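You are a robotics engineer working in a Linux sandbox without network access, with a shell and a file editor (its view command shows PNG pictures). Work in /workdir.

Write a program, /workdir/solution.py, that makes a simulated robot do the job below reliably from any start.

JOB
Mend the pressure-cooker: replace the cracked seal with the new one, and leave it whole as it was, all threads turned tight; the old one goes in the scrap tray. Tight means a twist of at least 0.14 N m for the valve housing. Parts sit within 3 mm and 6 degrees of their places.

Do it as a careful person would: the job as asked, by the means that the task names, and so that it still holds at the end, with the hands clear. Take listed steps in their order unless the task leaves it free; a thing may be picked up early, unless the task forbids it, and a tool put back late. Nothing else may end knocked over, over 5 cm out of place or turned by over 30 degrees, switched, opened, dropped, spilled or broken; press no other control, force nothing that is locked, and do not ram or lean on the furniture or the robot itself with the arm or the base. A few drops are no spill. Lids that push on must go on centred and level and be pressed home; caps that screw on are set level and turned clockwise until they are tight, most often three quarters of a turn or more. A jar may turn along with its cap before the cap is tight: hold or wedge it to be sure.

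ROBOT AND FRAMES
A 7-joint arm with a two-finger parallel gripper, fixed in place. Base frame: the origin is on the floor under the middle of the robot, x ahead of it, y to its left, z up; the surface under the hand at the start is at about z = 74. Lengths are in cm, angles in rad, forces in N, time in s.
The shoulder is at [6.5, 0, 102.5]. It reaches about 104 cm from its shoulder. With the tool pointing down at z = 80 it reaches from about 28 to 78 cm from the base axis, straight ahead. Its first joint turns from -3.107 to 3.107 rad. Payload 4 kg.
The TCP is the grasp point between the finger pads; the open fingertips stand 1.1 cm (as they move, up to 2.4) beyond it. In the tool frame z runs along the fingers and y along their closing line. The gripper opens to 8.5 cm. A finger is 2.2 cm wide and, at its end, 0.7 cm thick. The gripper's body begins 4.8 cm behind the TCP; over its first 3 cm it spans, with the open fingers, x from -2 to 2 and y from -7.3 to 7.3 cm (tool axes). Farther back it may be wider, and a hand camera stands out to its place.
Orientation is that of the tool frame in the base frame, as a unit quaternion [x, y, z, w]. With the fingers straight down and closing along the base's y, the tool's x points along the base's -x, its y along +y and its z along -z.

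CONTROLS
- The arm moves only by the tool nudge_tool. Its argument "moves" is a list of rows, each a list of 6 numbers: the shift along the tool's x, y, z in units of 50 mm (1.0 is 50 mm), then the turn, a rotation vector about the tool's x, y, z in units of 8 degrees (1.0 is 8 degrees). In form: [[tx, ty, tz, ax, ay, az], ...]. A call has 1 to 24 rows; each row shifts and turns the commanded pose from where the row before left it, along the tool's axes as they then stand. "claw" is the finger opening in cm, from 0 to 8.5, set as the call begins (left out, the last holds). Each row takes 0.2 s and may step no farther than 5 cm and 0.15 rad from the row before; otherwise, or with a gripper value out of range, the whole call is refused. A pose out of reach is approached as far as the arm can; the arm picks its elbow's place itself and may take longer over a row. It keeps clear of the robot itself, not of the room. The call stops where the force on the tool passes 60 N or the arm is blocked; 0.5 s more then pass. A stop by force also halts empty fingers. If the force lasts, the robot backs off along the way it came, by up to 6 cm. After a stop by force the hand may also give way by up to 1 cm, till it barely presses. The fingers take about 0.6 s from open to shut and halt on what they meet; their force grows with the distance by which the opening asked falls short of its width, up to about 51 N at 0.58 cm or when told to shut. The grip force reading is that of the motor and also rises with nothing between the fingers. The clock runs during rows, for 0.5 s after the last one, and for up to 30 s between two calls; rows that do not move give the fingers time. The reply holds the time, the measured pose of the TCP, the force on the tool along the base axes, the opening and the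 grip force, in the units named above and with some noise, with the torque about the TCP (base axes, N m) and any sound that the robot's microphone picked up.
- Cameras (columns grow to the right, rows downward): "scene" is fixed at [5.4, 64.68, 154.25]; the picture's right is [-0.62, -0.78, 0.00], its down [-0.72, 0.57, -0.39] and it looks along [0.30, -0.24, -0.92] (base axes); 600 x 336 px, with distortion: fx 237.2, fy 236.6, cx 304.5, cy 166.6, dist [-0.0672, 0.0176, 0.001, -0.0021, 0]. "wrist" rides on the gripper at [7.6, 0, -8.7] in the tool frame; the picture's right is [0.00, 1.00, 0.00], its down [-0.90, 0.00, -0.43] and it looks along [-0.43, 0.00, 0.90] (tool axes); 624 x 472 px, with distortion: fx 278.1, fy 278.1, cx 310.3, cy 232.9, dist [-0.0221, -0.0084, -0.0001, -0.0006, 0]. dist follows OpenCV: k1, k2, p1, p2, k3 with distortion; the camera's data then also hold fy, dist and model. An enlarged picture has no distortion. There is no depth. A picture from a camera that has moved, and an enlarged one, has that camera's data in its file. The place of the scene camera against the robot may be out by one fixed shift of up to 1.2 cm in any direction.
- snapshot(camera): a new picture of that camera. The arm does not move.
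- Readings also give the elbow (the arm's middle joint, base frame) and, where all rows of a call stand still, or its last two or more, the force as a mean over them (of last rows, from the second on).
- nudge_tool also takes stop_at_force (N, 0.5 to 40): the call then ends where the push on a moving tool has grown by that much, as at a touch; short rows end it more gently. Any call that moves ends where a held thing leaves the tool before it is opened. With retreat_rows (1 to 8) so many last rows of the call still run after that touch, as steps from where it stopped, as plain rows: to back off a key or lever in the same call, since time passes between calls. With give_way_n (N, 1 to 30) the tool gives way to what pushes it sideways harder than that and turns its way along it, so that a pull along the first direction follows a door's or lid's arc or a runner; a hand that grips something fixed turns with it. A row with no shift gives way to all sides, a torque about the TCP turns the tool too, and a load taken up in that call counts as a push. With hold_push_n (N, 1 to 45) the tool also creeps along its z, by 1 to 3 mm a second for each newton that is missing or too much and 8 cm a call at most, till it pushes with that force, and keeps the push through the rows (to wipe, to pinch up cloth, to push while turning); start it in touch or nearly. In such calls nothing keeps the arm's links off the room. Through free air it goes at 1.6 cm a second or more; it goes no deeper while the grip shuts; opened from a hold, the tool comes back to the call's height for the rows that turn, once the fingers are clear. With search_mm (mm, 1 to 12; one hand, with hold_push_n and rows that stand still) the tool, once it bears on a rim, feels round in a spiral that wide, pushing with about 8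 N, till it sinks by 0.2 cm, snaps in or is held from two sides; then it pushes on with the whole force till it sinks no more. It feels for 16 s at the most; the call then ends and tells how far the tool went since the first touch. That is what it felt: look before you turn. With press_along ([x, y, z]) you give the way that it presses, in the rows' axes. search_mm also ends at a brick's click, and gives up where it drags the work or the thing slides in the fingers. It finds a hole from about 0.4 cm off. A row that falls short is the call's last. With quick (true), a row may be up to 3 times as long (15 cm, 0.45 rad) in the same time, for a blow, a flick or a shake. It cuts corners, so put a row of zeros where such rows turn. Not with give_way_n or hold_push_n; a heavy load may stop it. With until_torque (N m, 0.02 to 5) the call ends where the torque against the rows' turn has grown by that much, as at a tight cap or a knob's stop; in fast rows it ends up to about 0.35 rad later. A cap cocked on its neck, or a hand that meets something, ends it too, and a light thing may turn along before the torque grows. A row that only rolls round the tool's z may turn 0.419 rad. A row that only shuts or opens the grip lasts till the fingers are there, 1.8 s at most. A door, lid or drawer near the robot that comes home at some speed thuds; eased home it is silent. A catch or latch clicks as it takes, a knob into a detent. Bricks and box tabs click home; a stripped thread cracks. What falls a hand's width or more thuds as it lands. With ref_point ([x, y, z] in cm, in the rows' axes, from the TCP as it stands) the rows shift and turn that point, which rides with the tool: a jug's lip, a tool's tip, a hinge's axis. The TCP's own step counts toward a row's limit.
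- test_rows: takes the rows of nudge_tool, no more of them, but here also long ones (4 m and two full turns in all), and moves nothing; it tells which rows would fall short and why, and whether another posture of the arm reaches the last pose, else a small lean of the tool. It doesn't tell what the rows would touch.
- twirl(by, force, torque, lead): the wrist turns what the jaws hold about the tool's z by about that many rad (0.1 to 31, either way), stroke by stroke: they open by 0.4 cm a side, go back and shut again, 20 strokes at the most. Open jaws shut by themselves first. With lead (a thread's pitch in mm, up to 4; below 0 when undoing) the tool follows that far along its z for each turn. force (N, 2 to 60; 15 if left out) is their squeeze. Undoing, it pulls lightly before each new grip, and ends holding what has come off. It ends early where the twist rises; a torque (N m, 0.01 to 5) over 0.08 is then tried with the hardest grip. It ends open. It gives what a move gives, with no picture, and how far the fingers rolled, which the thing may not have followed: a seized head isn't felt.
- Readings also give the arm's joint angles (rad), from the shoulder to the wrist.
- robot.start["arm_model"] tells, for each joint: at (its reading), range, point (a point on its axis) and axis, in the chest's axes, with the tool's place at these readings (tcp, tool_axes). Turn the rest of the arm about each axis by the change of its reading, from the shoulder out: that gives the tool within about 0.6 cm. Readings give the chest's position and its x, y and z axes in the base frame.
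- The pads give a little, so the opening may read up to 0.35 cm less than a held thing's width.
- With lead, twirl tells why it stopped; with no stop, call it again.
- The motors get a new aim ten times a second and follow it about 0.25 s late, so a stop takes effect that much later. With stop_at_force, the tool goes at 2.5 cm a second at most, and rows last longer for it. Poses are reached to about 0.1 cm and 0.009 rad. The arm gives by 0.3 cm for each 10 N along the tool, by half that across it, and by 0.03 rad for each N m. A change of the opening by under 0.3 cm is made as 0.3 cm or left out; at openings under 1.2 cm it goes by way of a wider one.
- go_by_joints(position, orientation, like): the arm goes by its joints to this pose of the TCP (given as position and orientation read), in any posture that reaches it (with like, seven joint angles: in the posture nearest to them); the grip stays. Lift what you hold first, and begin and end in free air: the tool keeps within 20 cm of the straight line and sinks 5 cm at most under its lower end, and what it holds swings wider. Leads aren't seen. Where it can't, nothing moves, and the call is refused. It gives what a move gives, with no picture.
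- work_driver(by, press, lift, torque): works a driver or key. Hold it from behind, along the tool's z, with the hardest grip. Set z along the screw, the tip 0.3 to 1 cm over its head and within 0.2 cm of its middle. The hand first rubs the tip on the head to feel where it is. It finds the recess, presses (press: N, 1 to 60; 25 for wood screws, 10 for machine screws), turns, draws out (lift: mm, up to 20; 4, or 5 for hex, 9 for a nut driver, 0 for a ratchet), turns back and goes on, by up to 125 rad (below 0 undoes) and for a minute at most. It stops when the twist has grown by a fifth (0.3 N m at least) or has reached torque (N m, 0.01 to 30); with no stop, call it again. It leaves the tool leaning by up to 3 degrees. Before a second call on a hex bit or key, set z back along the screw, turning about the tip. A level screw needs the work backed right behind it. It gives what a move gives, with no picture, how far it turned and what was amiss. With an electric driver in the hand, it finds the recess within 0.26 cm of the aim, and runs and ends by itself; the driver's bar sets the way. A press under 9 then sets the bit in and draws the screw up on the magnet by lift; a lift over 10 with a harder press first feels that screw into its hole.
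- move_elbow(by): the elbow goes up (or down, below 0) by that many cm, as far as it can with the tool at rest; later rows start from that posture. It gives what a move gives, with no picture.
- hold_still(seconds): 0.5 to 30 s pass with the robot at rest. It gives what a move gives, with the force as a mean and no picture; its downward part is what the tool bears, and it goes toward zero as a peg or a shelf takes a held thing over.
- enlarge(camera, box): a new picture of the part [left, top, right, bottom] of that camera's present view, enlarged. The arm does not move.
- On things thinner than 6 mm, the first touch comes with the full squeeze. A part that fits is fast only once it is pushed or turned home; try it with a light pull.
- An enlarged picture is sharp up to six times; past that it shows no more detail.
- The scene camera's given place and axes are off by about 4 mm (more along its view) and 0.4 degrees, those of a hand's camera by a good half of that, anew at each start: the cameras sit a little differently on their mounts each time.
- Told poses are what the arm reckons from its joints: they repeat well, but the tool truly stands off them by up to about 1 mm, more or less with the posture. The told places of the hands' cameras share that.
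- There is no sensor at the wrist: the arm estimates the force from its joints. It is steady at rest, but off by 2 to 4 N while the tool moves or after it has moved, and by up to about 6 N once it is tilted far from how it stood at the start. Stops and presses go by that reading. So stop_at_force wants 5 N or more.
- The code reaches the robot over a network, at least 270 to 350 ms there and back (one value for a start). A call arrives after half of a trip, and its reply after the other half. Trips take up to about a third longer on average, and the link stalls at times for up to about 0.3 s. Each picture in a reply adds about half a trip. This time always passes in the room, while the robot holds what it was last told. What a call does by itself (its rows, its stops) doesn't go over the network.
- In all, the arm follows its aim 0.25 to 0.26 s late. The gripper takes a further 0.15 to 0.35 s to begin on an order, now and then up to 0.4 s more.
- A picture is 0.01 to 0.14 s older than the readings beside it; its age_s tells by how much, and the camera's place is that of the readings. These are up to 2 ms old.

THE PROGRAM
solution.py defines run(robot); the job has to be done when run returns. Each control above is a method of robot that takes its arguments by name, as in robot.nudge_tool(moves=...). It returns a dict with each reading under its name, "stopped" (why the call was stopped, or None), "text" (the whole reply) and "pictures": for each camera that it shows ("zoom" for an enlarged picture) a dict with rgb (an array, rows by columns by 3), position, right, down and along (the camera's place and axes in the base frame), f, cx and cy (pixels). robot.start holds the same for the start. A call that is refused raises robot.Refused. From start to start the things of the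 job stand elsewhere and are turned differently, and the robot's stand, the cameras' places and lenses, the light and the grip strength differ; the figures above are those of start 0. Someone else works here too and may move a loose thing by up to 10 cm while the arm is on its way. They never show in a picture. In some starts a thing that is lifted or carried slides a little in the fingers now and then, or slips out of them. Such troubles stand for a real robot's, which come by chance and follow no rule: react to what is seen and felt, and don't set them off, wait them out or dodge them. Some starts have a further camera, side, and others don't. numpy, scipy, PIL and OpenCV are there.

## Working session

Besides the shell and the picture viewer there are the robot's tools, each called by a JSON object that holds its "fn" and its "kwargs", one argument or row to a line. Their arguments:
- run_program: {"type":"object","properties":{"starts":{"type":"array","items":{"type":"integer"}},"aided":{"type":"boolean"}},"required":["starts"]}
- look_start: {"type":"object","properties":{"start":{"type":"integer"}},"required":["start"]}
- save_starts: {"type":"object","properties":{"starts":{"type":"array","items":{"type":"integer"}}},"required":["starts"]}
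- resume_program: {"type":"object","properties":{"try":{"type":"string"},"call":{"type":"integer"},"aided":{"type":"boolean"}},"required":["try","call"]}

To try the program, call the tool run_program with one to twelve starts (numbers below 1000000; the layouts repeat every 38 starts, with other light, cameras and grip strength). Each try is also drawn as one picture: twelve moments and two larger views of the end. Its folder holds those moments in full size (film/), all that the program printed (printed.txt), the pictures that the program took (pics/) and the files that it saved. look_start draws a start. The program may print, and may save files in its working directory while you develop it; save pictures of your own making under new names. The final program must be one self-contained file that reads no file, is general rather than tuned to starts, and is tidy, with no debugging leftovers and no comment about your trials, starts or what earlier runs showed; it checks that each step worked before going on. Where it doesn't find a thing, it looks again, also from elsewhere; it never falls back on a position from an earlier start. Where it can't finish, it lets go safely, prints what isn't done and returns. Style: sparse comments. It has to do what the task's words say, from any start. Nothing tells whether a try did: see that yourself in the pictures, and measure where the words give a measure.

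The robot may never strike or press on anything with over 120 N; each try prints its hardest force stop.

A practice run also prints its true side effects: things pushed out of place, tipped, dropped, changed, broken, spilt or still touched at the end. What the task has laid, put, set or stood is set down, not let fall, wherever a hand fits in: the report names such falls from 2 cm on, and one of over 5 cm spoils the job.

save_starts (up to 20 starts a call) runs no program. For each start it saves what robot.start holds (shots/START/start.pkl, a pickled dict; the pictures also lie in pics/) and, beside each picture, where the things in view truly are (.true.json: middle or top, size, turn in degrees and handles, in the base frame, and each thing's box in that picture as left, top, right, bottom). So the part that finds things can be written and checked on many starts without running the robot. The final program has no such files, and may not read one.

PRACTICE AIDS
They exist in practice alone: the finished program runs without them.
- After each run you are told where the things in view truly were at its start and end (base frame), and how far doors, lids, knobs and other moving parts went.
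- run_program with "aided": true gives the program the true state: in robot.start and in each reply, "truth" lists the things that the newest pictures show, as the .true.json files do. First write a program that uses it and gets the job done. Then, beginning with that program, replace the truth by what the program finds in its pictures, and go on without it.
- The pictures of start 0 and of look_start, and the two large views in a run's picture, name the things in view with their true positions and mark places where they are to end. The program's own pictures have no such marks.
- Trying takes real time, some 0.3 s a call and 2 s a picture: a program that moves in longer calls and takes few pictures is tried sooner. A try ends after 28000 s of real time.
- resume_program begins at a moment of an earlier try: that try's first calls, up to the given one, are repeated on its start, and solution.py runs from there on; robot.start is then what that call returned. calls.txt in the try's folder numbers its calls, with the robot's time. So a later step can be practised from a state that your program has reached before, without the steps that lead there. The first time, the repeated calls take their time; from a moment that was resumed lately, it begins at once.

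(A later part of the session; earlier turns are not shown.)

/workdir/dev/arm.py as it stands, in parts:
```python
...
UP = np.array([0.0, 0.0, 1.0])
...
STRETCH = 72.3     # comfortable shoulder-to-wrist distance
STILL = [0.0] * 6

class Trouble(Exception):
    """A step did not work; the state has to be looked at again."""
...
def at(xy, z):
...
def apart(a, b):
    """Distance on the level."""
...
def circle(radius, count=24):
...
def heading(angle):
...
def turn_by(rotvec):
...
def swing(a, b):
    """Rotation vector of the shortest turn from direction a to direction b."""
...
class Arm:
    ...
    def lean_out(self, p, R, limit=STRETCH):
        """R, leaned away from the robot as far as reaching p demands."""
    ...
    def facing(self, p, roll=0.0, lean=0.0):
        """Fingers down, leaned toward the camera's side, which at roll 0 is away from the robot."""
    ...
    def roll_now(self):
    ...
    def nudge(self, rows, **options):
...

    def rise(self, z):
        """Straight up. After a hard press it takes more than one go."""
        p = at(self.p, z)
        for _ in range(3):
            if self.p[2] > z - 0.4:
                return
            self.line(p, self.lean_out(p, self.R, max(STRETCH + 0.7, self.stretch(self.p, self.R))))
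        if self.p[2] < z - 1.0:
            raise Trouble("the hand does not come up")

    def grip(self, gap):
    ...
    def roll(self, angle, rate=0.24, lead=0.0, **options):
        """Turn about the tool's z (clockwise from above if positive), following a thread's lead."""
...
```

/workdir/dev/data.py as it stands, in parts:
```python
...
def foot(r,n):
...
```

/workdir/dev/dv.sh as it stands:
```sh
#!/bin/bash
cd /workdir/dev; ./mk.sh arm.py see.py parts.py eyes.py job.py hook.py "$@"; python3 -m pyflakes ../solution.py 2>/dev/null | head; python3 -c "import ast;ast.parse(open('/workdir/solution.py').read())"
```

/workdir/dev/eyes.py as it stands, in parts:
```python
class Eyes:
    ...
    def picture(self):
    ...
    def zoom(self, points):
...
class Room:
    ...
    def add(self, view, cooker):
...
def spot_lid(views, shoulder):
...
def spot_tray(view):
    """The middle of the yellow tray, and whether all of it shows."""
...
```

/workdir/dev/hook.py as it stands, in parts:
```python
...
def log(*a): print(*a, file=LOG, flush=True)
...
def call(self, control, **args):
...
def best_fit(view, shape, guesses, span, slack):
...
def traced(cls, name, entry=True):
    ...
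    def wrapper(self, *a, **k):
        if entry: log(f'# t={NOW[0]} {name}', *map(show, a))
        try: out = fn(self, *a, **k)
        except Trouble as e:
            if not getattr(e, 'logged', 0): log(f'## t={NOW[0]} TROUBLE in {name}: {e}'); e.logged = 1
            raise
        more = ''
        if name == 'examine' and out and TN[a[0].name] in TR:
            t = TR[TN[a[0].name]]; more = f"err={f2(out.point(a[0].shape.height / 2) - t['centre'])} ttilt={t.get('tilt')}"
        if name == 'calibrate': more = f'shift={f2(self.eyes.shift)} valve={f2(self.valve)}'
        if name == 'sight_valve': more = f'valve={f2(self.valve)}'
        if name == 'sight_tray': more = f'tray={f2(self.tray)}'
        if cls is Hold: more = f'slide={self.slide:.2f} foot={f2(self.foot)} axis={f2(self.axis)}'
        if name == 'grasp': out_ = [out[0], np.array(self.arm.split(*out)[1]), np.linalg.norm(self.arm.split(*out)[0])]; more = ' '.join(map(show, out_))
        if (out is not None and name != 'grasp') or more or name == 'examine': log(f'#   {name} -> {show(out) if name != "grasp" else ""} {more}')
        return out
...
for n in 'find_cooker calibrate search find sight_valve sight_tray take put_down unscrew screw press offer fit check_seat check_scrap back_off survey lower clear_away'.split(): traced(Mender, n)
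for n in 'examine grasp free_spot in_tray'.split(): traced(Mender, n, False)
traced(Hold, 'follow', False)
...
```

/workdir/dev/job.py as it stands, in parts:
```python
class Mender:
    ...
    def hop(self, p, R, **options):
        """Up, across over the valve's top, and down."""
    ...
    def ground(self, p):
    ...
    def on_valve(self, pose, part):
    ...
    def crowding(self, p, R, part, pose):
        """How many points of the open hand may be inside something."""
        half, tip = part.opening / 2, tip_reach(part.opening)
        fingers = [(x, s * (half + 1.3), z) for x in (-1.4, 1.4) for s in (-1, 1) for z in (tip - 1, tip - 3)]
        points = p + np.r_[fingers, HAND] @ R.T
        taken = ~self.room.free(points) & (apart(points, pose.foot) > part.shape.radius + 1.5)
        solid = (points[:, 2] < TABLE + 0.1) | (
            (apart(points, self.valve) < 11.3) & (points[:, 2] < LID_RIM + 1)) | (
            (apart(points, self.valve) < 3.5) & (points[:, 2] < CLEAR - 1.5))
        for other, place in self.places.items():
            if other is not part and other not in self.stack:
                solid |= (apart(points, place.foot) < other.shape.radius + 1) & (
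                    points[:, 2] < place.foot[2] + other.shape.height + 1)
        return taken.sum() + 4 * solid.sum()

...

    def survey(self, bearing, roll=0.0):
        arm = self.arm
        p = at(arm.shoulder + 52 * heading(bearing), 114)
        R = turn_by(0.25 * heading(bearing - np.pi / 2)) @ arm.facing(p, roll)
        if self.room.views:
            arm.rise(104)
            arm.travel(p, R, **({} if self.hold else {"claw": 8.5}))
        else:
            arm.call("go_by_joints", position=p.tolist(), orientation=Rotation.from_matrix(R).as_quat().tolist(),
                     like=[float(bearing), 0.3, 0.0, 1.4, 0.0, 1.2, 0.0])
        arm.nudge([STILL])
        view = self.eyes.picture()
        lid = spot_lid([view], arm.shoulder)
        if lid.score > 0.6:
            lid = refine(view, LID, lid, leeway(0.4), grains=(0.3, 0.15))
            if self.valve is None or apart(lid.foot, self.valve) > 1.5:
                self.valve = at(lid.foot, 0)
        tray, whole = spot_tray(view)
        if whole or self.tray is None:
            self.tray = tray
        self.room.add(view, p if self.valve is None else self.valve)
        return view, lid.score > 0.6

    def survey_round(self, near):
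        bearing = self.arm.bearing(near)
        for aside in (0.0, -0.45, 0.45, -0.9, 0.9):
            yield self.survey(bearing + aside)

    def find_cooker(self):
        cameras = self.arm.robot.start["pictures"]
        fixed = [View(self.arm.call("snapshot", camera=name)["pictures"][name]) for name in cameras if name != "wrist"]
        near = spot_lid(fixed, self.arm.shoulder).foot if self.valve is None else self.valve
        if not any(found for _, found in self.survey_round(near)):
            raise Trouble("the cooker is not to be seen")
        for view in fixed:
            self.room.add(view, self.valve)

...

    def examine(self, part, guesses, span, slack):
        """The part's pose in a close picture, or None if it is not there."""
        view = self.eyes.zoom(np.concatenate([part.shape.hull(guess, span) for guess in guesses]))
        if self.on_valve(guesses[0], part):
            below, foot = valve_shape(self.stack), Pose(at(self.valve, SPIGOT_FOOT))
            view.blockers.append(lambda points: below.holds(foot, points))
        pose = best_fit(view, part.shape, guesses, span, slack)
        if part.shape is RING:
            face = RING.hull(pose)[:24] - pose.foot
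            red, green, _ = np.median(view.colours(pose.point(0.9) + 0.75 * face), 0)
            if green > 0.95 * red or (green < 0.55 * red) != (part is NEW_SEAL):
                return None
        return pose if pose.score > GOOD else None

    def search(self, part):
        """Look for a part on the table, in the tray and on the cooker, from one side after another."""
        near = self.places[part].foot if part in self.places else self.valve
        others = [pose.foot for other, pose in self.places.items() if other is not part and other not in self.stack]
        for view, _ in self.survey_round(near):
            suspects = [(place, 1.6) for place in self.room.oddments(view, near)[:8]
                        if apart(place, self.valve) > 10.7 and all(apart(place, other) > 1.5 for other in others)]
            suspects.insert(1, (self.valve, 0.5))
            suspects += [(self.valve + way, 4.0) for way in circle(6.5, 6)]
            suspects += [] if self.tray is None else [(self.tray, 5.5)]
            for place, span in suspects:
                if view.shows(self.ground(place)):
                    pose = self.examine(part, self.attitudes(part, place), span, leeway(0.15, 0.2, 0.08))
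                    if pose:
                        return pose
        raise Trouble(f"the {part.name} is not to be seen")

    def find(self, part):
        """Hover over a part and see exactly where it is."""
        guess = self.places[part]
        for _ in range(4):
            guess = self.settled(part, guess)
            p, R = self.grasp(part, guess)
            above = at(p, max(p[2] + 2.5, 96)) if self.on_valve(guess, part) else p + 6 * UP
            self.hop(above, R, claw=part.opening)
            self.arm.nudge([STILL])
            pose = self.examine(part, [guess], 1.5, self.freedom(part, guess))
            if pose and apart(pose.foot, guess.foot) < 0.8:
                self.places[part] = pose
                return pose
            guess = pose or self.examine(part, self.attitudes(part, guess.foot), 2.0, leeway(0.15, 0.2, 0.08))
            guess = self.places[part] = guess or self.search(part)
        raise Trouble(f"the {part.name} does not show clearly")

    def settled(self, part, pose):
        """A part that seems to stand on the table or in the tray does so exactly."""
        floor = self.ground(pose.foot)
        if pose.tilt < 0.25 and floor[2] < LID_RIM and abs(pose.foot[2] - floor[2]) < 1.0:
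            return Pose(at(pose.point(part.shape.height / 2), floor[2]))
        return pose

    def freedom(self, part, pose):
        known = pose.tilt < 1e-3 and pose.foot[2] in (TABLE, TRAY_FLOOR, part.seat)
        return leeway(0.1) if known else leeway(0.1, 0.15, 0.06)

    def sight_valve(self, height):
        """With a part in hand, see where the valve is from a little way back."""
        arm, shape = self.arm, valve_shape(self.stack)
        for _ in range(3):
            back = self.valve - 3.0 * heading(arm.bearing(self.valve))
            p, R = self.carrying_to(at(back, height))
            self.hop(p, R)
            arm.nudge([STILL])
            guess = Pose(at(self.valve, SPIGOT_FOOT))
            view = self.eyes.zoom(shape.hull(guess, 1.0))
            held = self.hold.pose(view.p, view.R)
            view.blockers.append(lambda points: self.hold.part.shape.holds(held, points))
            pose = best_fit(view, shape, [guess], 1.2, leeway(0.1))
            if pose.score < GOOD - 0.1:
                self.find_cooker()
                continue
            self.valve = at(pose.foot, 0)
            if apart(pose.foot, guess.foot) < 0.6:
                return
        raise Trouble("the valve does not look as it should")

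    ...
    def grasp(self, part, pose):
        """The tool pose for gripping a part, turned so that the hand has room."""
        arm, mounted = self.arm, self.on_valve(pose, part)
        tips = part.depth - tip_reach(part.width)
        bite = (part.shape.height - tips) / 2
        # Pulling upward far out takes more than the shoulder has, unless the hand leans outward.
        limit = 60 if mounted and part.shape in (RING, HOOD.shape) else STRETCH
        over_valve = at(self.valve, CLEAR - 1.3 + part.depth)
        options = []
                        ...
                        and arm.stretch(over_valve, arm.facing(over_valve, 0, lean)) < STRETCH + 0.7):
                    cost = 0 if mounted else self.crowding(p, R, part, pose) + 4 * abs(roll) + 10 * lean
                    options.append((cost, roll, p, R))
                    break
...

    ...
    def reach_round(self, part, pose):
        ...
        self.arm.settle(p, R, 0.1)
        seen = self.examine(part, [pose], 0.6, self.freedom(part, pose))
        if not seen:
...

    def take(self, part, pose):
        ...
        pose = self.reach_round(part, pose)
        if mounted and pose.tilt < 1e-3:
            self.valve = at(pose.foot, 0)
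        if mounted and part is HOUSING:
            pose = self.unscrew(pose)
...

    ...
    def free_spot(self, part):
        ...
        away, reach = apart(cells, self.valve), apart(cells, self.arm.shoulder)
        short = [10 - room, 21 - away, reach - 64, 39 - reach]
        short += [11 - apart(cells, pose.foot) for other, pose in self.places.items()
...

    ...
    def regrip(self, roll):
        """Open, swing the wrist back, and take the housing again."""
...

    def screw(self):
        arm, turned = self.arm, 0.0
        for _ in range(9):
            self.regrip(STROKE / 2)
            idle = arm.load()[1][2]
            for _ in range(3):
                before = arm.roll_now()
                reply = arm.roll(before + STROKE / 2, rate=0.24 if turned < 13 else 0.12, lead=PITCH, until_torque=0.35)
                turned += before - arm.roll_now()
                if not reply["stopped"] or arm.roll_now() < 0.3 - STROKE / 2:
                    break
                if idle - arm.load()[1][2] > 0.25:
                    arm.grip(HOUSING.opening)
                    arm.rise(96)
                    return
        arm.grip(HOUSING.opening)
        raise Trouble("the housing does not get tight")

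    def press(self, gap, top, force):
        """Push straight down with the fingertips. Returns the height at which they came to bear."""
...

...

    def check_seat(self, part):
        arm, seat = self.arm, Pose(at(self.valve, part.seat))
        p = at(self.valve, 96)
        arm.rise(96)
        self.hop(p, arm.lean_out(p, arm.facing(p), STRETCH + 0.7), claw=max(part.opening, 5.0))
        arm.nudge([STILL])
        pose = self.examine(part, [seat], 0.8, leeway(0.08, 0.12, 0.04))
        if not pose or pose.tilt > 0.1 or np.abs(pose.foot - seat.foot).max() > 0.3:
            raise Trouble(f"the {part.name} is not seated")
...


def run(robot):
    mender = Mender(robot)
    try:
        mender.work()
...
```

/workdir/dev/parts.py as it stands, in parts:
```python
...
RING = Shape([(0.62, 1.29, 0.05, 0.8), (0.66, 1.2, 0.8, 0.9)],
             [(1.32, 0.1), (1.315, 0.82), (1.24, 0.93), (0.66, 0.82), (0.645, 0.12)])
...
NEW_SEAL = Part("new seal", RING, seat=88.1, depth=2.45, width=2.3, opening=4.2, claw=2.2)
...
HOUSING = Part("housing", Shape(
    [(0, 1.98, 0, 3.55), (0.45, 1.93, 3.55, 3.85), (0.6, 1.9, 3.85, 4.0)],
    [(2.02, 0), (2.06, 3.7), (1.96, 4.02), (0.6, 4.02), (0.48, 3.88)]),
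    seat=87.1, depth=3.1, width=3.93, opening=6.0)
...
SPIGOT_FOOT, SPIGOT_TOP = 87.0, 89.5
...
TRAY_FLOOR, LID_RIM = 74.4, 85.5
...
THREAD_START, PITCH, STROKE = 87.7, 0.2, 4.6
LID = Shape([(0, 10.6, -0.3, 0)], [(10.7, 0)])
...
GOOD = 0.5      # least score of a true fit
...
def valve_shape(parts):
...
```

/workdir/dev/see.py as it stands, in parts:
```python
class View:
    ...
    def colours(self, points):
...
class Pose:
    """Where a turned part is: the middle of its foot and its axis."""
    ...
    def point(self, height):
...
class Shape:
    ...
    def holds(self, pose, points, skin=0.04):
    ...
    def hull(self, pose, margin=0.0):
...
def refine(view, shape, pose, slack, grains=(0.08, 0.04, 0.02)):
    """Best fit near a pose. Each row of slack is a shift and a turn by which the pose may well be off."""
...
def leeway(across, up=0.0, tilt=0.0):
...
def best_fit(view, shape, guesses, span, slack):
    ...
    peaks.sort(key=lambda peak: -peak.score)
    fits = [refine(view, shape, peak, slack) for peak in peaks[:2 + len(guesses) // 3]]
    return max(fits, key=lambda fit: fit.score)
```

```bash
cd /workdir/dev && python3 - <<'E'
s=open('job.py').read()
def rep(a,b,c=1):
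    global s
    assert s.count(a)>=1,a
    s=s.replace(a,b)
def between(a,b,new):
    global s
    i=s.index(a); j=s.index(b,i); s=s[:i]+new+s[j:]
between("    def survey(self","    def survey_round",'''    def survey(self, bearing):
        """Look down on the table from high up. Returns the picture, and whether the cooker is in it."""
        arm = self.arm
        arm.rise(104)
        if abs(arm.bearing(arm.p)) > SIDE:
            p = at(arm.shoulder + apart(arm.p, arm.shoulder) * heading(0.9 * np.sign(arm.p[1])), arm.p[2])
            arm.swing_to(p, arm.lean_out(p, arm.facing(p)))
        p = at(arm.shoulder + 52 * heading(bearing), 114)
        arm.swing_to(p, arm.facing(p, lean=0.25))
        arm.nudge([STILL], **({} if self.hold else {"claw": 8.5}))
        view = self.eyes.picture()
        lid = spot_lid([view], arm.shoulder)
        if lid.score > 0.55 and (self.valve is None or apart(lid.foot, self.valve) > 1.5):
            self.valve = at(refine(view, LID, lid, leeway(0.3), grains=(0.3,)).foot, 0)
        tray, whole = spot_tray(view)
        if whole or self.tray is None:
            self.tray = tray
        self.room.add(view, p if self.valve is None else self.valve)
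        return view, lid.score > 0.55

''')
between("    def survey_round","    def find_cooker",'''    def survey_round(self, near):
        bearing = np.clip(self.arm.bearing(near), 0.05 - SIDE, SIDE - 0.05)
        for aside in (0.0, -0.45, 0.45, -0.9, 0.9):
            if abs(bearing + aside) < SIDE:
                yield self.survey(bearing + aside)

''')
between("    def examine(self","    def search(self",'''    def examine(self, part, guesses, span, slack):
        """The part's pose in a close picture, or None if it is not there."""
        view = self.eyes.zoom(np.concatenate([part.shape.hull(guess, span) for guess in guesses]))
        if self.on_valve(guesses[0], part):
            self.hide_behind_valve(view, self.valve)
        pose = best_fit(view, part.shape, guesses, span, slack)
        return pose if self.genuine(view, part, pose) else None

    def examine_seated(self, part, span):
        """Fit the whole valve with this part on it. Returns the part's own pose, or None if it is not there."""
        shape, guess = valve_shape([*self.stack, part]), Pose(at(self.valve, SPIGOT_FOOT))
        view = self.eyes.zoom(shape.hull(guess, span))
        middle = at(best_fit(view, shape, [guess], span, leeway(0.1)).foot, 0)
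        self.hide_behind_valve(view, middle)
        pose = refine(view, part.shape, Pose(at(middle, part.seat)), leeway(0.05, 0.1, 0.03), (0.05, 0.03, 0.02))
        half = part.shape.height / 2
        if (self.genuine(view, part, pose, GOOD - 0.08) and pose.tilt < 0.1
                and np.abs(pose.point(half) - at(middle, part.seat + half)).max() < 0.28):
            self.valve = middle
            return Pose(at(middle, part.seat), score=pose.score)
        return None

    def review(self, part, pose, span):
        """Look again at a part whose pose is roughly known."""
        if pose.tilt < 1e-3 and pose.foot[2] == part.seat:
            return self.examine_seated(part, span)
        level = pose.tilt < 1e-3 and pose.foot[2] <= TRAY_FLOOR
        return self.examine(part, [pose], span, leeway(0.1) if level else leeway(0.1, 0.15, 0.06))

    def hide_behind_valve(self, view, middle):
        below = valve_shape(self.stack)
        view.blockers.append(lambda points: below.holds(Pose(at(middle, SPIGOT_FOOT)), points))

    @staticmethod
    def genuine(view, part, pose, least=GOOD):
        if part.shape is RING:
            face = pose.point(0.9) + circle(0.95) @ turn_by(swing(UP, pose.axis)).T
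            red, green, _ = np.median(view.colours(face), 0)
            if green > 0.9 * red or (green < 0.55 * red) != (part is NEW_SEAL):
                return False
        return pose.score > least

''')
rep("pose = self.examine(part, [guess], 1.5, self.freedom(part, guess))","pose = self.review(part, guess, 1.5)")
between("    def settled(self","    def sight_valve",'''    def settled(self, part, pose):
        """A part that seems to stand on the table, in the tray or on its seat does so exactly."""
        middle = pose.point(part.shape.height / 2)
        if self.on_valve(pose, part):
            seated = pose.tilt < 0.1 and abs(pose.foot[2] - part.seat) < 0.2
            return Pose(at(self.valve, part.seat)) if seated else pose
        floor = self.ground(middle)
        return Pose(floor) if pose.tilt < 0.25 and floor[2] < LID_RIM and abs(pose.foot[2] - floor[2]) < 1 else pose

''')
rep("seen = self.examine(part, [pose], 0.6, self.freedom(part, pose))","seen = self.review(part, pose, 0.6)")
rep('''        if mounted and pose.tilt < 1e-3:
            self.valve = at(pose.foot, 0)
''','')
between("    def screw(self","    def press(self",'''    def screw(self):
        """Turn the housing till the twist rises, and again rises at once."""
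        arm, turned, stop = self.arm, 0.0, -np.inf
        self.regrip(STROKE / 2)
        while turned < 30:
            if arm.roll_now() < 0.7 - STROKE / 2:
                self.regrip(STROKE / 2)
            before, near_end = arm.roll_now(), turned > 13
            reply = arm.roll(min(before + STROKE / 2, 2.8 if near_end else STROKE), 0.12 if near_end else 0.24,
                             PITCH, until_torque=0.3)
            turned += max(before - arm.roll_now(), 0.05)
            if reply["stopped"] and turned - stop < 0.6:
                break
            stop = turned if reply["stopped"] else -np.inf
        arm.grip(HOUSING.opening)
        if not 15 < turned < 30:
            raise Trouble("the housing does not get tight" if turned > 15 else "the housing jams on its thread")

''')
between("    def check_seat(self","\n\ndef run(",'''    def check_seat(self, part):
        arm, p = self.arm, at(self.valve, 96)
        arm.rise(96)
        self.hop(p, arm.lean_out(p, arm.facing(p), STRETCH + 0.7), claw=max(part.opening, 5.0))
        arm.nudge([STILL])
        if not self.examine_seated(part, 1.5):
            raise Trouble(f"the {part.name} is not seated")
''')
rep("4 * abs(roll) + 10 * lean","10 * abs(roll) + 20 * lean"); rep("4 * solid.sum()","10 * solid.sum()")
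rep("short = [10 - room, 21 - away, reach - 64, 39 - reach]","aside = np.abs(np.arctan2(*(cells - self.arm.shoulder).T[1::-1])).T\n        short = [10 - room, 21 - away, reach - 64, 39 - reach, 30 * (aside - SIDE)]")
open('job.py','w').write(s)

s=open('arm.py').read()
rep("STILL = [0.0] * 6","SIDE = 1.15        # bearing beyond which a raised arm comes near the camera mast\nSTILL = [0.0] * 6")
rep("    def rise(self",'''    def swing_to(self, p, R):
        """By the joints, ending with the elbow up."""
        reply = self.call("go_by_joints", position=p.tolist(), orientation=Rotation.from_matrix(R).as_quat().tolist(),
                          like=[float(self.bearing(p)), 0.3, 0.0, 1.4, 0.0, 1.2, 0.0])
        if np.linalg.norm(self.p - p) > 1.5:
            raise Trouble(f"the arm did not arrive: {reply['stopped']}")

    def rise(self''')
open('arm.py','w').write(s)
s=open('see.py').read()
rep("    fits = [refine(view, shape, peak, slack) for peak in peaks[:2 + len(guesses) // 3]]","    peaks = peaks[:2 + len(guesses) // 3] + guesses[:1]\n    fits = [refine(view, shape, peak, slack) for peak in peaks]")
open('see.py','w').write(s)
s=open('hook.py').read()
rep("'examine grasp free_spot in_tray'","'examine examine_seated grasp free_spot in_tray'")
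rep("if name == 'examine' and out","if name.startswith('examine') and out"); rep("or name == 'examine':","or name.startswith('examine'):")
open('hook.py','w').write(s)
E
./dv.sh; cat > sm.sh <<'E'
#!/bin/bash
# sm.sh prefix : troubles and end time per run
for d in /workdir/runs/$1_start*; do echo "$(basename $d): $(grep -E '^## ' $d/log.txt | sed 's/^## //; s/TROUBLE in //' | cut -c1-110 | tr '\n' ';')"; done
E
chmod +x sm.sh
```

```text
(no output)
```

{"fn": "run_program", "kwargs": {
  "starts": [7,21,23,32,27,18,1,36],
  "aided": true
}}

```text
start 7: the program ran to its end; ended at 466 s after 260 calls; force stops 0; side effects: none; picture: runs/023_start7/film.png
truly, at the start (base frame, cm): pressure cooker middle [53.0, -47.7, 81.7], turned 24.0 degrees; new seal middle [21.2, -55.6, 74.4], turned -169.0 degrees; valve plunger middle [48.5, -49.7, 91.1], turned 24.0 degrees; steam hood middle [48.5, -49.7, 89.2], turned 24.0 degrees; cooker scrap top [24.8, -71.9, 74.4], turned -48.0 degrees
truly, at the end (base frame, cm): pressure cooker middle [53.0, -47.4, 81.7], turned 23.0 degrees; new seal middle [48.4, -49.4, 88.6], turned -144.0 degrees; valve plunger middle [37.6, -31.4, 76.0], turned 35.0 degrees; valve housing middle [29.3, -40.2, 76.0], turned 118.0 degrees; steam hood middle [48.6, -28.7, 76.6], turned 40.0 degrees; cracked seal middle [24.8, -72.0, 74.8], turned -3.0 degrees; cooker scrap top [24.8, -72.0, 74.4], turned -48.0 degrees
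Trying again: the plunger has slipped out.
Trying again: something is in the way of the plunger.
Trying again: something is in the way of the plunger.
Trying again: something is in the way of the plunger.
Trying again: something is in the way of the plunger.
Trying again: something is in the way of the plunger.
Stopped: something is in the way of the plunger.
Not done: the plunger has not been fitted.
Not done: the housing has not been fitted.
Not done: the hood has not been fitted.

start 21: the program ran to its end; ended at 336 s after 194 calls; force stops 0; side effects: none; picture: runs/023_start21/film.png
truly, at the start (base frame, cm): pressure cooker middle [28.6, 68.5, 81.7], turned 84.0 degrees; new seal middle [43.9, 37.1, 74.4], turned 169.0 degrees; steam hood middle [28.1, 63.6, 89.2], turned 84.0 degrees; cooker scrap top [60.6, 57.8, 74.4], turned -16.0 degrees
truly, at the end (base frame, cm): pressure cooker middle [28.6, 68.5, 81.8], turned 84.0 degrees; new seal middle [43.9, 37.1, 74.4], turned 169.0 degrees; valve plunger middle [52.9, 43.4, 76.0], turned 56.0 degrees; valve housing middle [42.9, 48.4, 76.0], turned 171.0 degrees; steam hood middle [28.1, 42.6, 76.6], turned 76.0 degrees; cracked seal middle [28.0, 63.6, 88.6], turned 87.0 degrees; cooker scrap top [60.6, 57.8, 74.4], turned -16.0 degrees; scrap tray middle [60.6, 57.8, 75.3], turned -16.0 degrees
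Trying again: the fingers missed the cracked seal.
Trying again: the fingers missed the cracked seal.
Trying again: the fingers missed the cracked seal.
Trying again: the fingers missed the cracked seal.
Trying again: the fingers missed the cracked seal.
Stopped: the fingers missed the cracked seal.
Not done: the cracked seal is not in the scrap tray.
Not done: the new seal has not been fitted.
Not done: the plunger has not been fitted.
Not done: the housing has not been fitted.
Not done: the hood has not been fitted.

start 23: the program ran to its end; ended at 636 s after 360 calls; force stops 0; side effects: none; picture: runs/023_start23/film.png
truly, at the start (base frame, cm): pressure cooker middle [25.4, 69.3, 81.7], turned 88.0 degrees; new seal middle [52.9, 43.2, 74.4], turned 110.0 degrees; valve plunger middle [25.2, 64.3, 91.1], turned 88.0 degrees; steam hood middle [25.2, 64.3, 89.2], turned 88.0 degrees; cooker scrap top [54.2, 54.9, 74.4], turned -42.0 degrees
truly, at the end (base frame, cm): pressure cooker middle [25.8, 69.1, 81.7], turned 83.0 degrees; valve plunger middle [25.3, 64.1, 91.1], turned 82.0 degrees; steam hood middle [25.2, 64.1, 89.2], turned 111.0 degrees; cracked seal middle [54.2, 55.0, 74.8], turned 63.0 degrees; cooker scrap top [54.2, 55.0, 74.4], turned -42.0 degrees; scrap tray middle [54.2, 55.0, 75.3], turned -42.0 degrees; leaflet middle [60.6, 83.5, 87.3], turned -48.0 degrees
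Trying again: the housing has slipped out.

start 32: the program ran to its end; ended at 580 s after 330 calls; force stops 0; side effects: none; picture: runs/023_start32/film.png
truly, at the start (base frame, cm): pressure cooker middle [29.2, 67.2, 81.7], turned 120.0 degrees; new seal middle [38.5, 39.6, 74.4], turned 156.0 degrees; steam hood middle [31.7, 62.9, 89.2], turned 120.0 degrees; cooker scrap top [51.3, 42.4, 74.4], turned -50.0 degrees
truly, at the end (base frame, cm): pressure cooker middle [29.1, 67.2, 81.7], turned 119.0 degrees; new seal middle [31.5, 62.7, 88.6], turned 175.0 degrees; steam hood middle [31.6, 62.8, 89.2], turned 167.0 degrees; cracked seal middle [51.3, 42.4, 74.8], turned 94.0 degrees; cooker scrap top [51.3, 42.4, 74.4], turned -50.0 degrees; scrap tray middle [51.3, 42.4, 75.3], turned -50.0 degrees; leaflet middle [64.4, 72.1, 87.3], turned -47.0 degrees

start 27: the program ran to its end; ended at 574 s after 345 calls; force stops 0; side effects: none; picture: runs/023_start27/film.png
truly, at the start (base frame, cm): pressure cooker middle [66.1, -19.6, 81.7], turned -84.0 degrees; new seal middle [73.7, 14.2, 74.4], turned 57.0 degrees; steam hood middle [65.6, -14.6, 89.2], turned -84.0 degrees; cooker scrap top [60.6, 13.5, 74.4], turned 98.0 degrees; leaflet middle [40.6, -2.8, 87.3], turned 94.0 degrees; scrap tray middle [60.6, 13.5, 75.3], turned 98.0 degrees
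truly, at the end (base frame, cm): pressure cooker middle [65.8, -19.7, 81.7], turned -84.0 degrees; new seal middle [65.3, -14.7, 88.6], turned 28.0 degrees; valve plunger middle [65.3, -14.7, 91.1], turned -85.0 degrees; steam hood middle [65.3, -14.7, 89.2], turned -86.0 degrees; cracked seal middle [60.5, 13.4, 74.8], turned -57.0 degrees; cooker scrap top [60.6, 13.5, 74.4], turned 98.0 degrees; scrap tray middle [60.6, 13.5, 75.3], turned 98.0 degrees; leaflet middle [39.7, -1.4, 87.3], turned 92.0 degrees

start 18: the program ran to its end; ended at 559 s after 328 calls; force stops 0; side effects: none; picture: runs/023_start18/film.png
truly, at the start (base frame, cm): pressure cooker middle [55.7, -42.9, 81.7], turned 56.0 degrees; new seal middle [29.2, -60.0, 74.4], turned 60.0 degrees; steam hood middle [53.0, -47.0, 89.2], turned 56.0 degrees; cooker scrap top [35.9, -71.1, 74.4], turned 110.0 degrees
truly, at the end (base frame, cm): pressure cooker middle [56.0, -43.1, 81.7], turned 51.0 degrees; valve plunger middle [52.9, -46.9, 91.1], turned 67.0 degrees; steam hood middle [52.8, -47.0, 89.2], turned 56.0 degrees; cracked seal middle [36.0, -71.1, 74.8], turned 41.0 degrees; cooker scrap top [35.9, -71.1, 74.4], turned 110.0 degrees; scrap tray middle [35.9, -71.1, 75.3], turned 110.0 degrees; leaflet middle [66.2, -77.6, 87.3], turned -129.0 degrees

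start 1: the program ran to its end; ended at 560 s after 328 calls; force stops 0; side effects: none; picture: runs/023_start1/film.png
truly, at the start (base frame, cm): pressure cooker middle [43.0, 59.3, 81.7], turned 131.0 degrees; new seal middle [41.0, 37.0, 74.4], turned -92.0 degrees; valve plunger middle [46.3, 55.5, 91.1], turned 131.0 degrees; steam hood middle [46.3, 55.5, 89.2], turned 131.0 degrees; cooker scrap top [62.4, 32.3, 74.4], turned -61.0 degrees
truly, at the end (base frame, cm): pressure cooker middle [42.9, 59.0, 81.7], turned 131.0 degrees; valve plunger middle [46.2, 55.3, 91.1], turned 132.0 degrees; steam hood middle [46.2, 55.2, 89.2], turned 105.0 degrees; cracked seal middle [62.5, 32.4, 74.8], turned 103.0 degrees; cooker scrap top [62.4, 32.4, 74.4], turned -61.0 degrees; scrap tray middle [62.4, 32.4, 75.3], turned -61.0 degrees

start 36: the program ran to its end; ended at 332 s after 196 calls; force stops 0; side effects: none; picture: runs/023_start36/film.png
truly, at the start (base frame, cm): pressure cooker middle [58.6, 42.3, 81.7], turned 46.0 degrees; new seal middle [59.8, 1.7, 74.4], turned -103.0 degrees; valve plunger middle [55.1, 38.7, 91.1], turned 46.0 degrees; steam hood middle [55.1, 38.7, 89.2], turned 46.0 degrees; cooker scrap top [73.9, 3.2, 74.4], turned 17.0 degrees
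truly, at the end (base frame, cm): pressure cooker middle [58.6, 42.3, 81.8], turned 46.0 degrees; new seal middle [59.8, 1.7, 74.4], turned -103.0 degrees; valve plunger middle [66.1, 20.6, 76.0], turned 29.0 degrees; valve housing middle [43.9, 20.7, 76.0], turned 140.0 degrees; steam hood middle [55.1, 17.7, 76.6], turned 27.0 degrees; cracked seal middle [55.1, 38.7, 88.6], turned 46.0 degrees; cooker scrap top [73.9, 3.2, 74.4], turned 17.0 degrees
Trying again: the fingers missed the cracked seal.
Trying again: the fingers missed the cracked seal.
Trying again: the fingers missed the cracked seal.
Trying again: the fingers missed the cracked seal.
Trying again: the fingers missed the cracked seal.
Stopped: the fingers missed the cracked seal.
Not done: the cracked seal is not in the scrap tray.
Not done: the new seal has not been fitted.
Not done: the plunger has not been fitted.
Not done: the housing has not been fitted.
Not done: the hood has not been fitted.
```

```bash
cd /workdir/dev && cat arm.py && cat parts.py
```

```text
import cv2
import numpy as np
from scipy import ndimage, optimize
from scipy.spatial.transform import Rotation

UP = np.array([0.0, 0.0, 1.0])
TABLE = 74.0
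WRIST = 30.95      # last bending joint to TCP
STRETCH = 72.3     # comfortable shoulder-to-wrist distance
SIDE = 1.15        # bearing beyond which a raised arm comes near the camera mast
STILL = [0.0] * 6


class Trouble(Exception):
    """A step did not work; the state has to be looked at again."""


def unit(v):
    return np.asarray(v, float) / np.linalg.norm(v)


def wrap(angle):
    return (angle + np.pi) % (2 * np.pi) - np.pi


def at(xy, z):
    return np.array([xy[0], xy[1], z], float)


def apart(a, b):
    """Distance on the level."""
    return np.hypot(a[..., 0] - b[0], a[..., 1] - b[1])


def grid(span, step):
    x, y = np.meshgrid(*[np.arange(-span, span + step / 2, step)] * 2, indexing="ij")
    return np.stack([x, y, 0 * x], -1)


def circle(radius, count=24):
    angle = np.arange(count) * 2 * np.pi / count
    return radius * np.column_stack([np.cos(angle), np.sin(angle), 0 * angle])


def heading(angle):
    return np.array([np.cos(angle), np.sin(angle), 0.0])


def turn_by(rotvec):
    return Rotation.from_rotvec(rotvec).as_matrix()


def swing(a, b):
    """Rotation vector of the shortest turn from direction a to direction b."""
    axis = np.cross(a, b)
    sine = np.linalg.norm(axis)
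    return axis * np.arctan2(sine, a @ b) / max(sine, 1e-9)


def tip_reach(gap):
    """How far the fingertips stand beyond the TCP at this opening."""
    return np.sqrt(5.715 ** 2 - (gap / 2 - 0.52) ** 2) - 3.3


class Arm:
    def __init__(self, robot):
        self.robot = robot
        self.state = robot.start
        self.shoulder = np.array(robot.start["chest position"]) + [6.0, 0.0, 0.0]
        self.heard = ""

    def call(self, control, **args):
        try:
            reply = getattr(self.robot, control)(**args)
        except self.robot.Refused as refusal:
            raise Trouble(f"{control} was refused: {refusal}") from None
        if "position" in reply:
            self.state = reply
        self.heard += "".join(line for line in reply["text"].splitlines() if line.startswith("heard"))
        return reply

    @property
    def p(self):
        return np.array(self.state["position"], float)

    @property
    def R(self):
        return Rotation.from_quat(self.state["orientation"]).as_matrix()

    @property
    def gap(self):
        return self.state["finger_gap"]

    def bearing(self, p):
        return np.arctan2(p[1] - self.shoulder[1], p[0] - self.shoulder[0])

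    def stretch(self, p, R):
        return np.linalg.norm(p - WRIST * R[:, 2] - self.shoulder)

    def lean_out(self, p, R, limit=STRETCH):
        """R, leaned away from the robot as far as reaching p demands."""
        axis = heading(self.bearing(p) - np.pi / 2)
        for lean in np.arange(0, 1.1, 0.004):
            leaned = turn_by(axis * lean) @ R
            if self.stretch(p, leaned) <= limit:
                break
        return leaned

    def facing(self, p, roll=0.0, lean=0.0):
        """Fingers down, leaned toward the camera's side, which at roll 0 is away from the robot."""
        yaw = self.bearing(p) + roll
        return np.column_stack([heading(yaw), heading(yaw - np.pi / 2), -UP]) @ turn_by([0, lean, 0])

    def split(self, p, R):
        tilt = swing(-UP, R[:, 2])
        x = turn_by(-tilt) @ R[:, 0]
        return tilt, wrap(np.arctan2(x[1], x[0]) - self.bearing(p))

    def roll_now(self):
        joints = self.state["joint angles"]
        guess = joints[6] - 0.5 * joints[2]
        return guess + wrap(self.split(self.p, self.R)[1] - guess)

    def rows(self, poses, step):
        rows, p0, R0 = [], self.p, self.R
        for p1, R1 in poses:
            turn = Rotation.from_matrix(R0.T @ R1).as_rotvec()
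            n = int(max(np.linalg.norm(p1 - p0) / step, np.linalg.norm(turn) / 0.145)) + 1
            for i in range(n):
                shift = (R0 @ turn_by(turn * i / n)).T @ (p1 - p0) / n
                rows.append([float(v) for v in (*shift / 5, *turn / n / np.radians(8))])
            p0, R0 = p1, R1
        return rows

    def nudge(self, rows, **options):
        for i in range(0, len(rows), 24):
            reply = self.call("nudge_tool", moves=rows[i:i + 24], **options)
            if reply["stopped"] or "out of reach" in reply["text"]:
                break
        return reply

    def line(self, p, R=None, step=2.0, **options):
        return self.nudge(self.rows([(p, self.R if R is None else R)], step), **options)

    def settle(self, p, R, within=0.06, tries=4):
        """The joints move in small steps, so the last fraction of a millimetre takes a few goes."""
        for _ in range(tries):
            miss = p - self.p
            tilt = np.linalg.norm(swing(self.R[:, 2], R[:, 2]))
            if np.hypot(*miss[:2]) < within and abs(miss[2]) < 2 * within and tilt < 0.008:
                return
            gain = 1.0 if np.linalg.norm(miss) > 0.2 else 0.6
            self.line(self.p + gain * miss, R if tilt > 0.004 else self.R, step=1.0)

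    def travel(self, p, R, **options):
        """Go through free air, leaning on the way where the reach demands it."""
        (tilt0, _), roll0, p0 = self.split(self.p, self.R), self.roll_now(), self.p
        tilt1, roll1 = self.split(p, R)
        limit = max(STRETCH, self.stretch(p0, self.R), self.stretch(p, R)) + 0.02
        sweep = abs(roll1 - roll0) + np.linalg.norm(tilt1 - tilt0)
        count = int(max(np.linalg.norm(p - p0) / 3.0, sweep / 0.125)) + 1
        poses = []
        for s in np.linspace(0, 1, count + 1)[1:]:
            point = p0 + s * (p - p0)
            between = turn_by(tilt0 + s * (tilt1 - tilt0)) @ self.facing(point, roll0 + s * (roll1 - roll0))
            poses.append((point, self.lean_out(point, between, limit)))
        reply = self.nudge(self.rows(poses, 4.8), **options)
        if reply["stopped"] or np.linalg.norm(self.p - p) > 1.5:
            raise Trouble(f"the arm did not arrive: {reply['stopped'] or 'out of reach'}")

    def swing_to(self, p, R):
        """By the joints, ending with the elbow up."""
        reply = self.call("go_by_joints", position=p.tolist(), orientation=Rotation.from_matrix(R).as_quat().tolist(),
                          like=[float(self.bearing(p)), 0.3, 0.0, 1.4, 0.0, 1.2, 0.0])
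        if np.linalg.norm(self.p - p) > 1.5:
            raise Trouble(f"the arm did not arrive: {reply['stopped']}")

    def rise(self, z):
        """Straight up. After a hard press it takes more than one go."""
        p = at(self.p, z)
        for _ in range(3):
            if self.p[2] > z - 0.4:
                return
            self.line(p, self.lean_out(p, self.R, max(STRETCH + 0.7, self.stretch(self.p, self.R))))
        if self.p[2] < z - 1.0:
            raise Trouble("the hand does not come up")

    def grip(self, gap):
        self.nudge([STILL], claw=gap)

    def load(self):
        """Force and torque on the tool at rest."""
        reply = self.nudge([STILL] * 3)
        return np.array(reply["mean force"]), np.array(reply["ft_torque"])

    def roll(self, angle, rate=0.24, lead=0.0, **options):
        """Turn about the tool's z (clockwise from above if positive), following a thread's lead."""
        n = int(abs(angle) / rate) + 1
        turn = [0.0] * 5 + [float(angle / n / np.radians(8))]
        rows = [turn] * n
        if lead:
            rows.insert(n // 2, [0.0, 0.0, float(lead * angle / (2 * np.pi) / 5), 0.0, 0.0, 0.0])
        return self.nudge(rows, **options)



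class Part:
    """A loose part of the valve: its shape, its place on the valve and how it is gripped."""

    def __init__(self, name, shape, seat, depth, width, opening, claw=0.0, sag=0.0):
        self.name, self.shape = name, shape
        self.seat = seat          # height of its foot when fitted
        self.depth = depth        # TCP above the foot
        self.width = width        # between the pads
        self.opening, self.claw = opening, claw
        self.sag = sag            # slope of its axis when it lies


RING = Shape([(0.62, 1.29, 0.05, 0.8), (0.66, 1.2, 0.8, 0.9)],
             [(1.32, 0.1), (1.315, 0.82), (1.24, 0.93), (0.66, 0.82), (0.645, 0.12)])
OLD_SEAL = Part("cracked seal", RING, seat=88.1, depth=2.45, width=2.55, opening=4.2)
NEW_SEAL = Part("new seal", RING, seat=88.1, depth=2.45, width=2.3, opening=4.2, claw=2.2)
PLUNGER = Part("plunger", Shape(
    [(0, 1.09, 0, 1.28), (0, 0.34, 1.28, 3.95), (0, 0.2, 3.95, 4.1)],
    [(1.11, 0), (1.14, 0.87), (1.11, 1.29), (0.36, 1.4), (0.385, 3.17), (0.385, 3.64), (0.36, 3.96), (0.195, 4.12)]),
    seat=89.0, depth=4.0, width=0.68, opening=3.0, sag=0.24)
HOUSING = Part("housing", Shape(
    [(0, 1.98, 0, 3.55), (0.45, 1.93, 3.55, 3.85), (0.6, 1.9, 3.85, 4.0)],
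    [(2.02, 0), (2.06, 3.7), (1.96, 4.02), (0.6, 4.02), (0.48, 3.88)]),
    seat=87.1, depth=3.1, width=3.93, opening=6.0)
HOOD = Part("hood", Shape(
    [(0, 2.68, 0, 5.1), (0.5, 2.56, 5.1, 5.3)],
    [(2.69, 0.09), (2.69, 5.08), (2.585, 5.3), (0.515, 5.42)]),
    seat=86.53, depth=3.6, width=5.3, opening=8.0)

SPIGOT_FOOT, SPIGOT_TOP = 87.0, 89.5
SPIGOT = Shape([(0, 2.2, 0, 0.08), (0, 1.45, 0.08, 1.0), (0, 0.5, 1.0, 2.3), (0, 0.42, 2.3, 2.5)],
               [(2.32, 0.03), (2.21, 0.11), (1.515, 1.03), (1.25, 1.1), (0.61, 2.37), (0.445, 2.53), (0.29, 2.58)])
TRAY_FLOOR, LID_RIM = 74.4, 85.5
LID_PROFILE = ([0, 3, 10.7], [87.0, 86.9, 85.7])
THREAD_START, PITCH, STROKE = 87.7, 0.2, 4.6
LID = Shape([(0, 10.6, -0.3, 0)], [(10.7, 0)])

CLEAR = 95.0    # carried things stay above this
GOOD = 0.5      # least score of a true fit
HAND = np.array([*((x, y, z) for x in (-2.6, 2.6) for y in (-8, -5, 5, 8) for z in (-4, -7)),
                 *((x, y, z) for x in (6, 10.5) for y in (-4, 0, 4) for z in (-6.5, -9))], float)


def valve_shape(parts):
    shape = SPIGOT
    for part in parts:
        shape = shape.carrying(part.shape, part.seat - SPIGOT_FOOT)
    return shape
```

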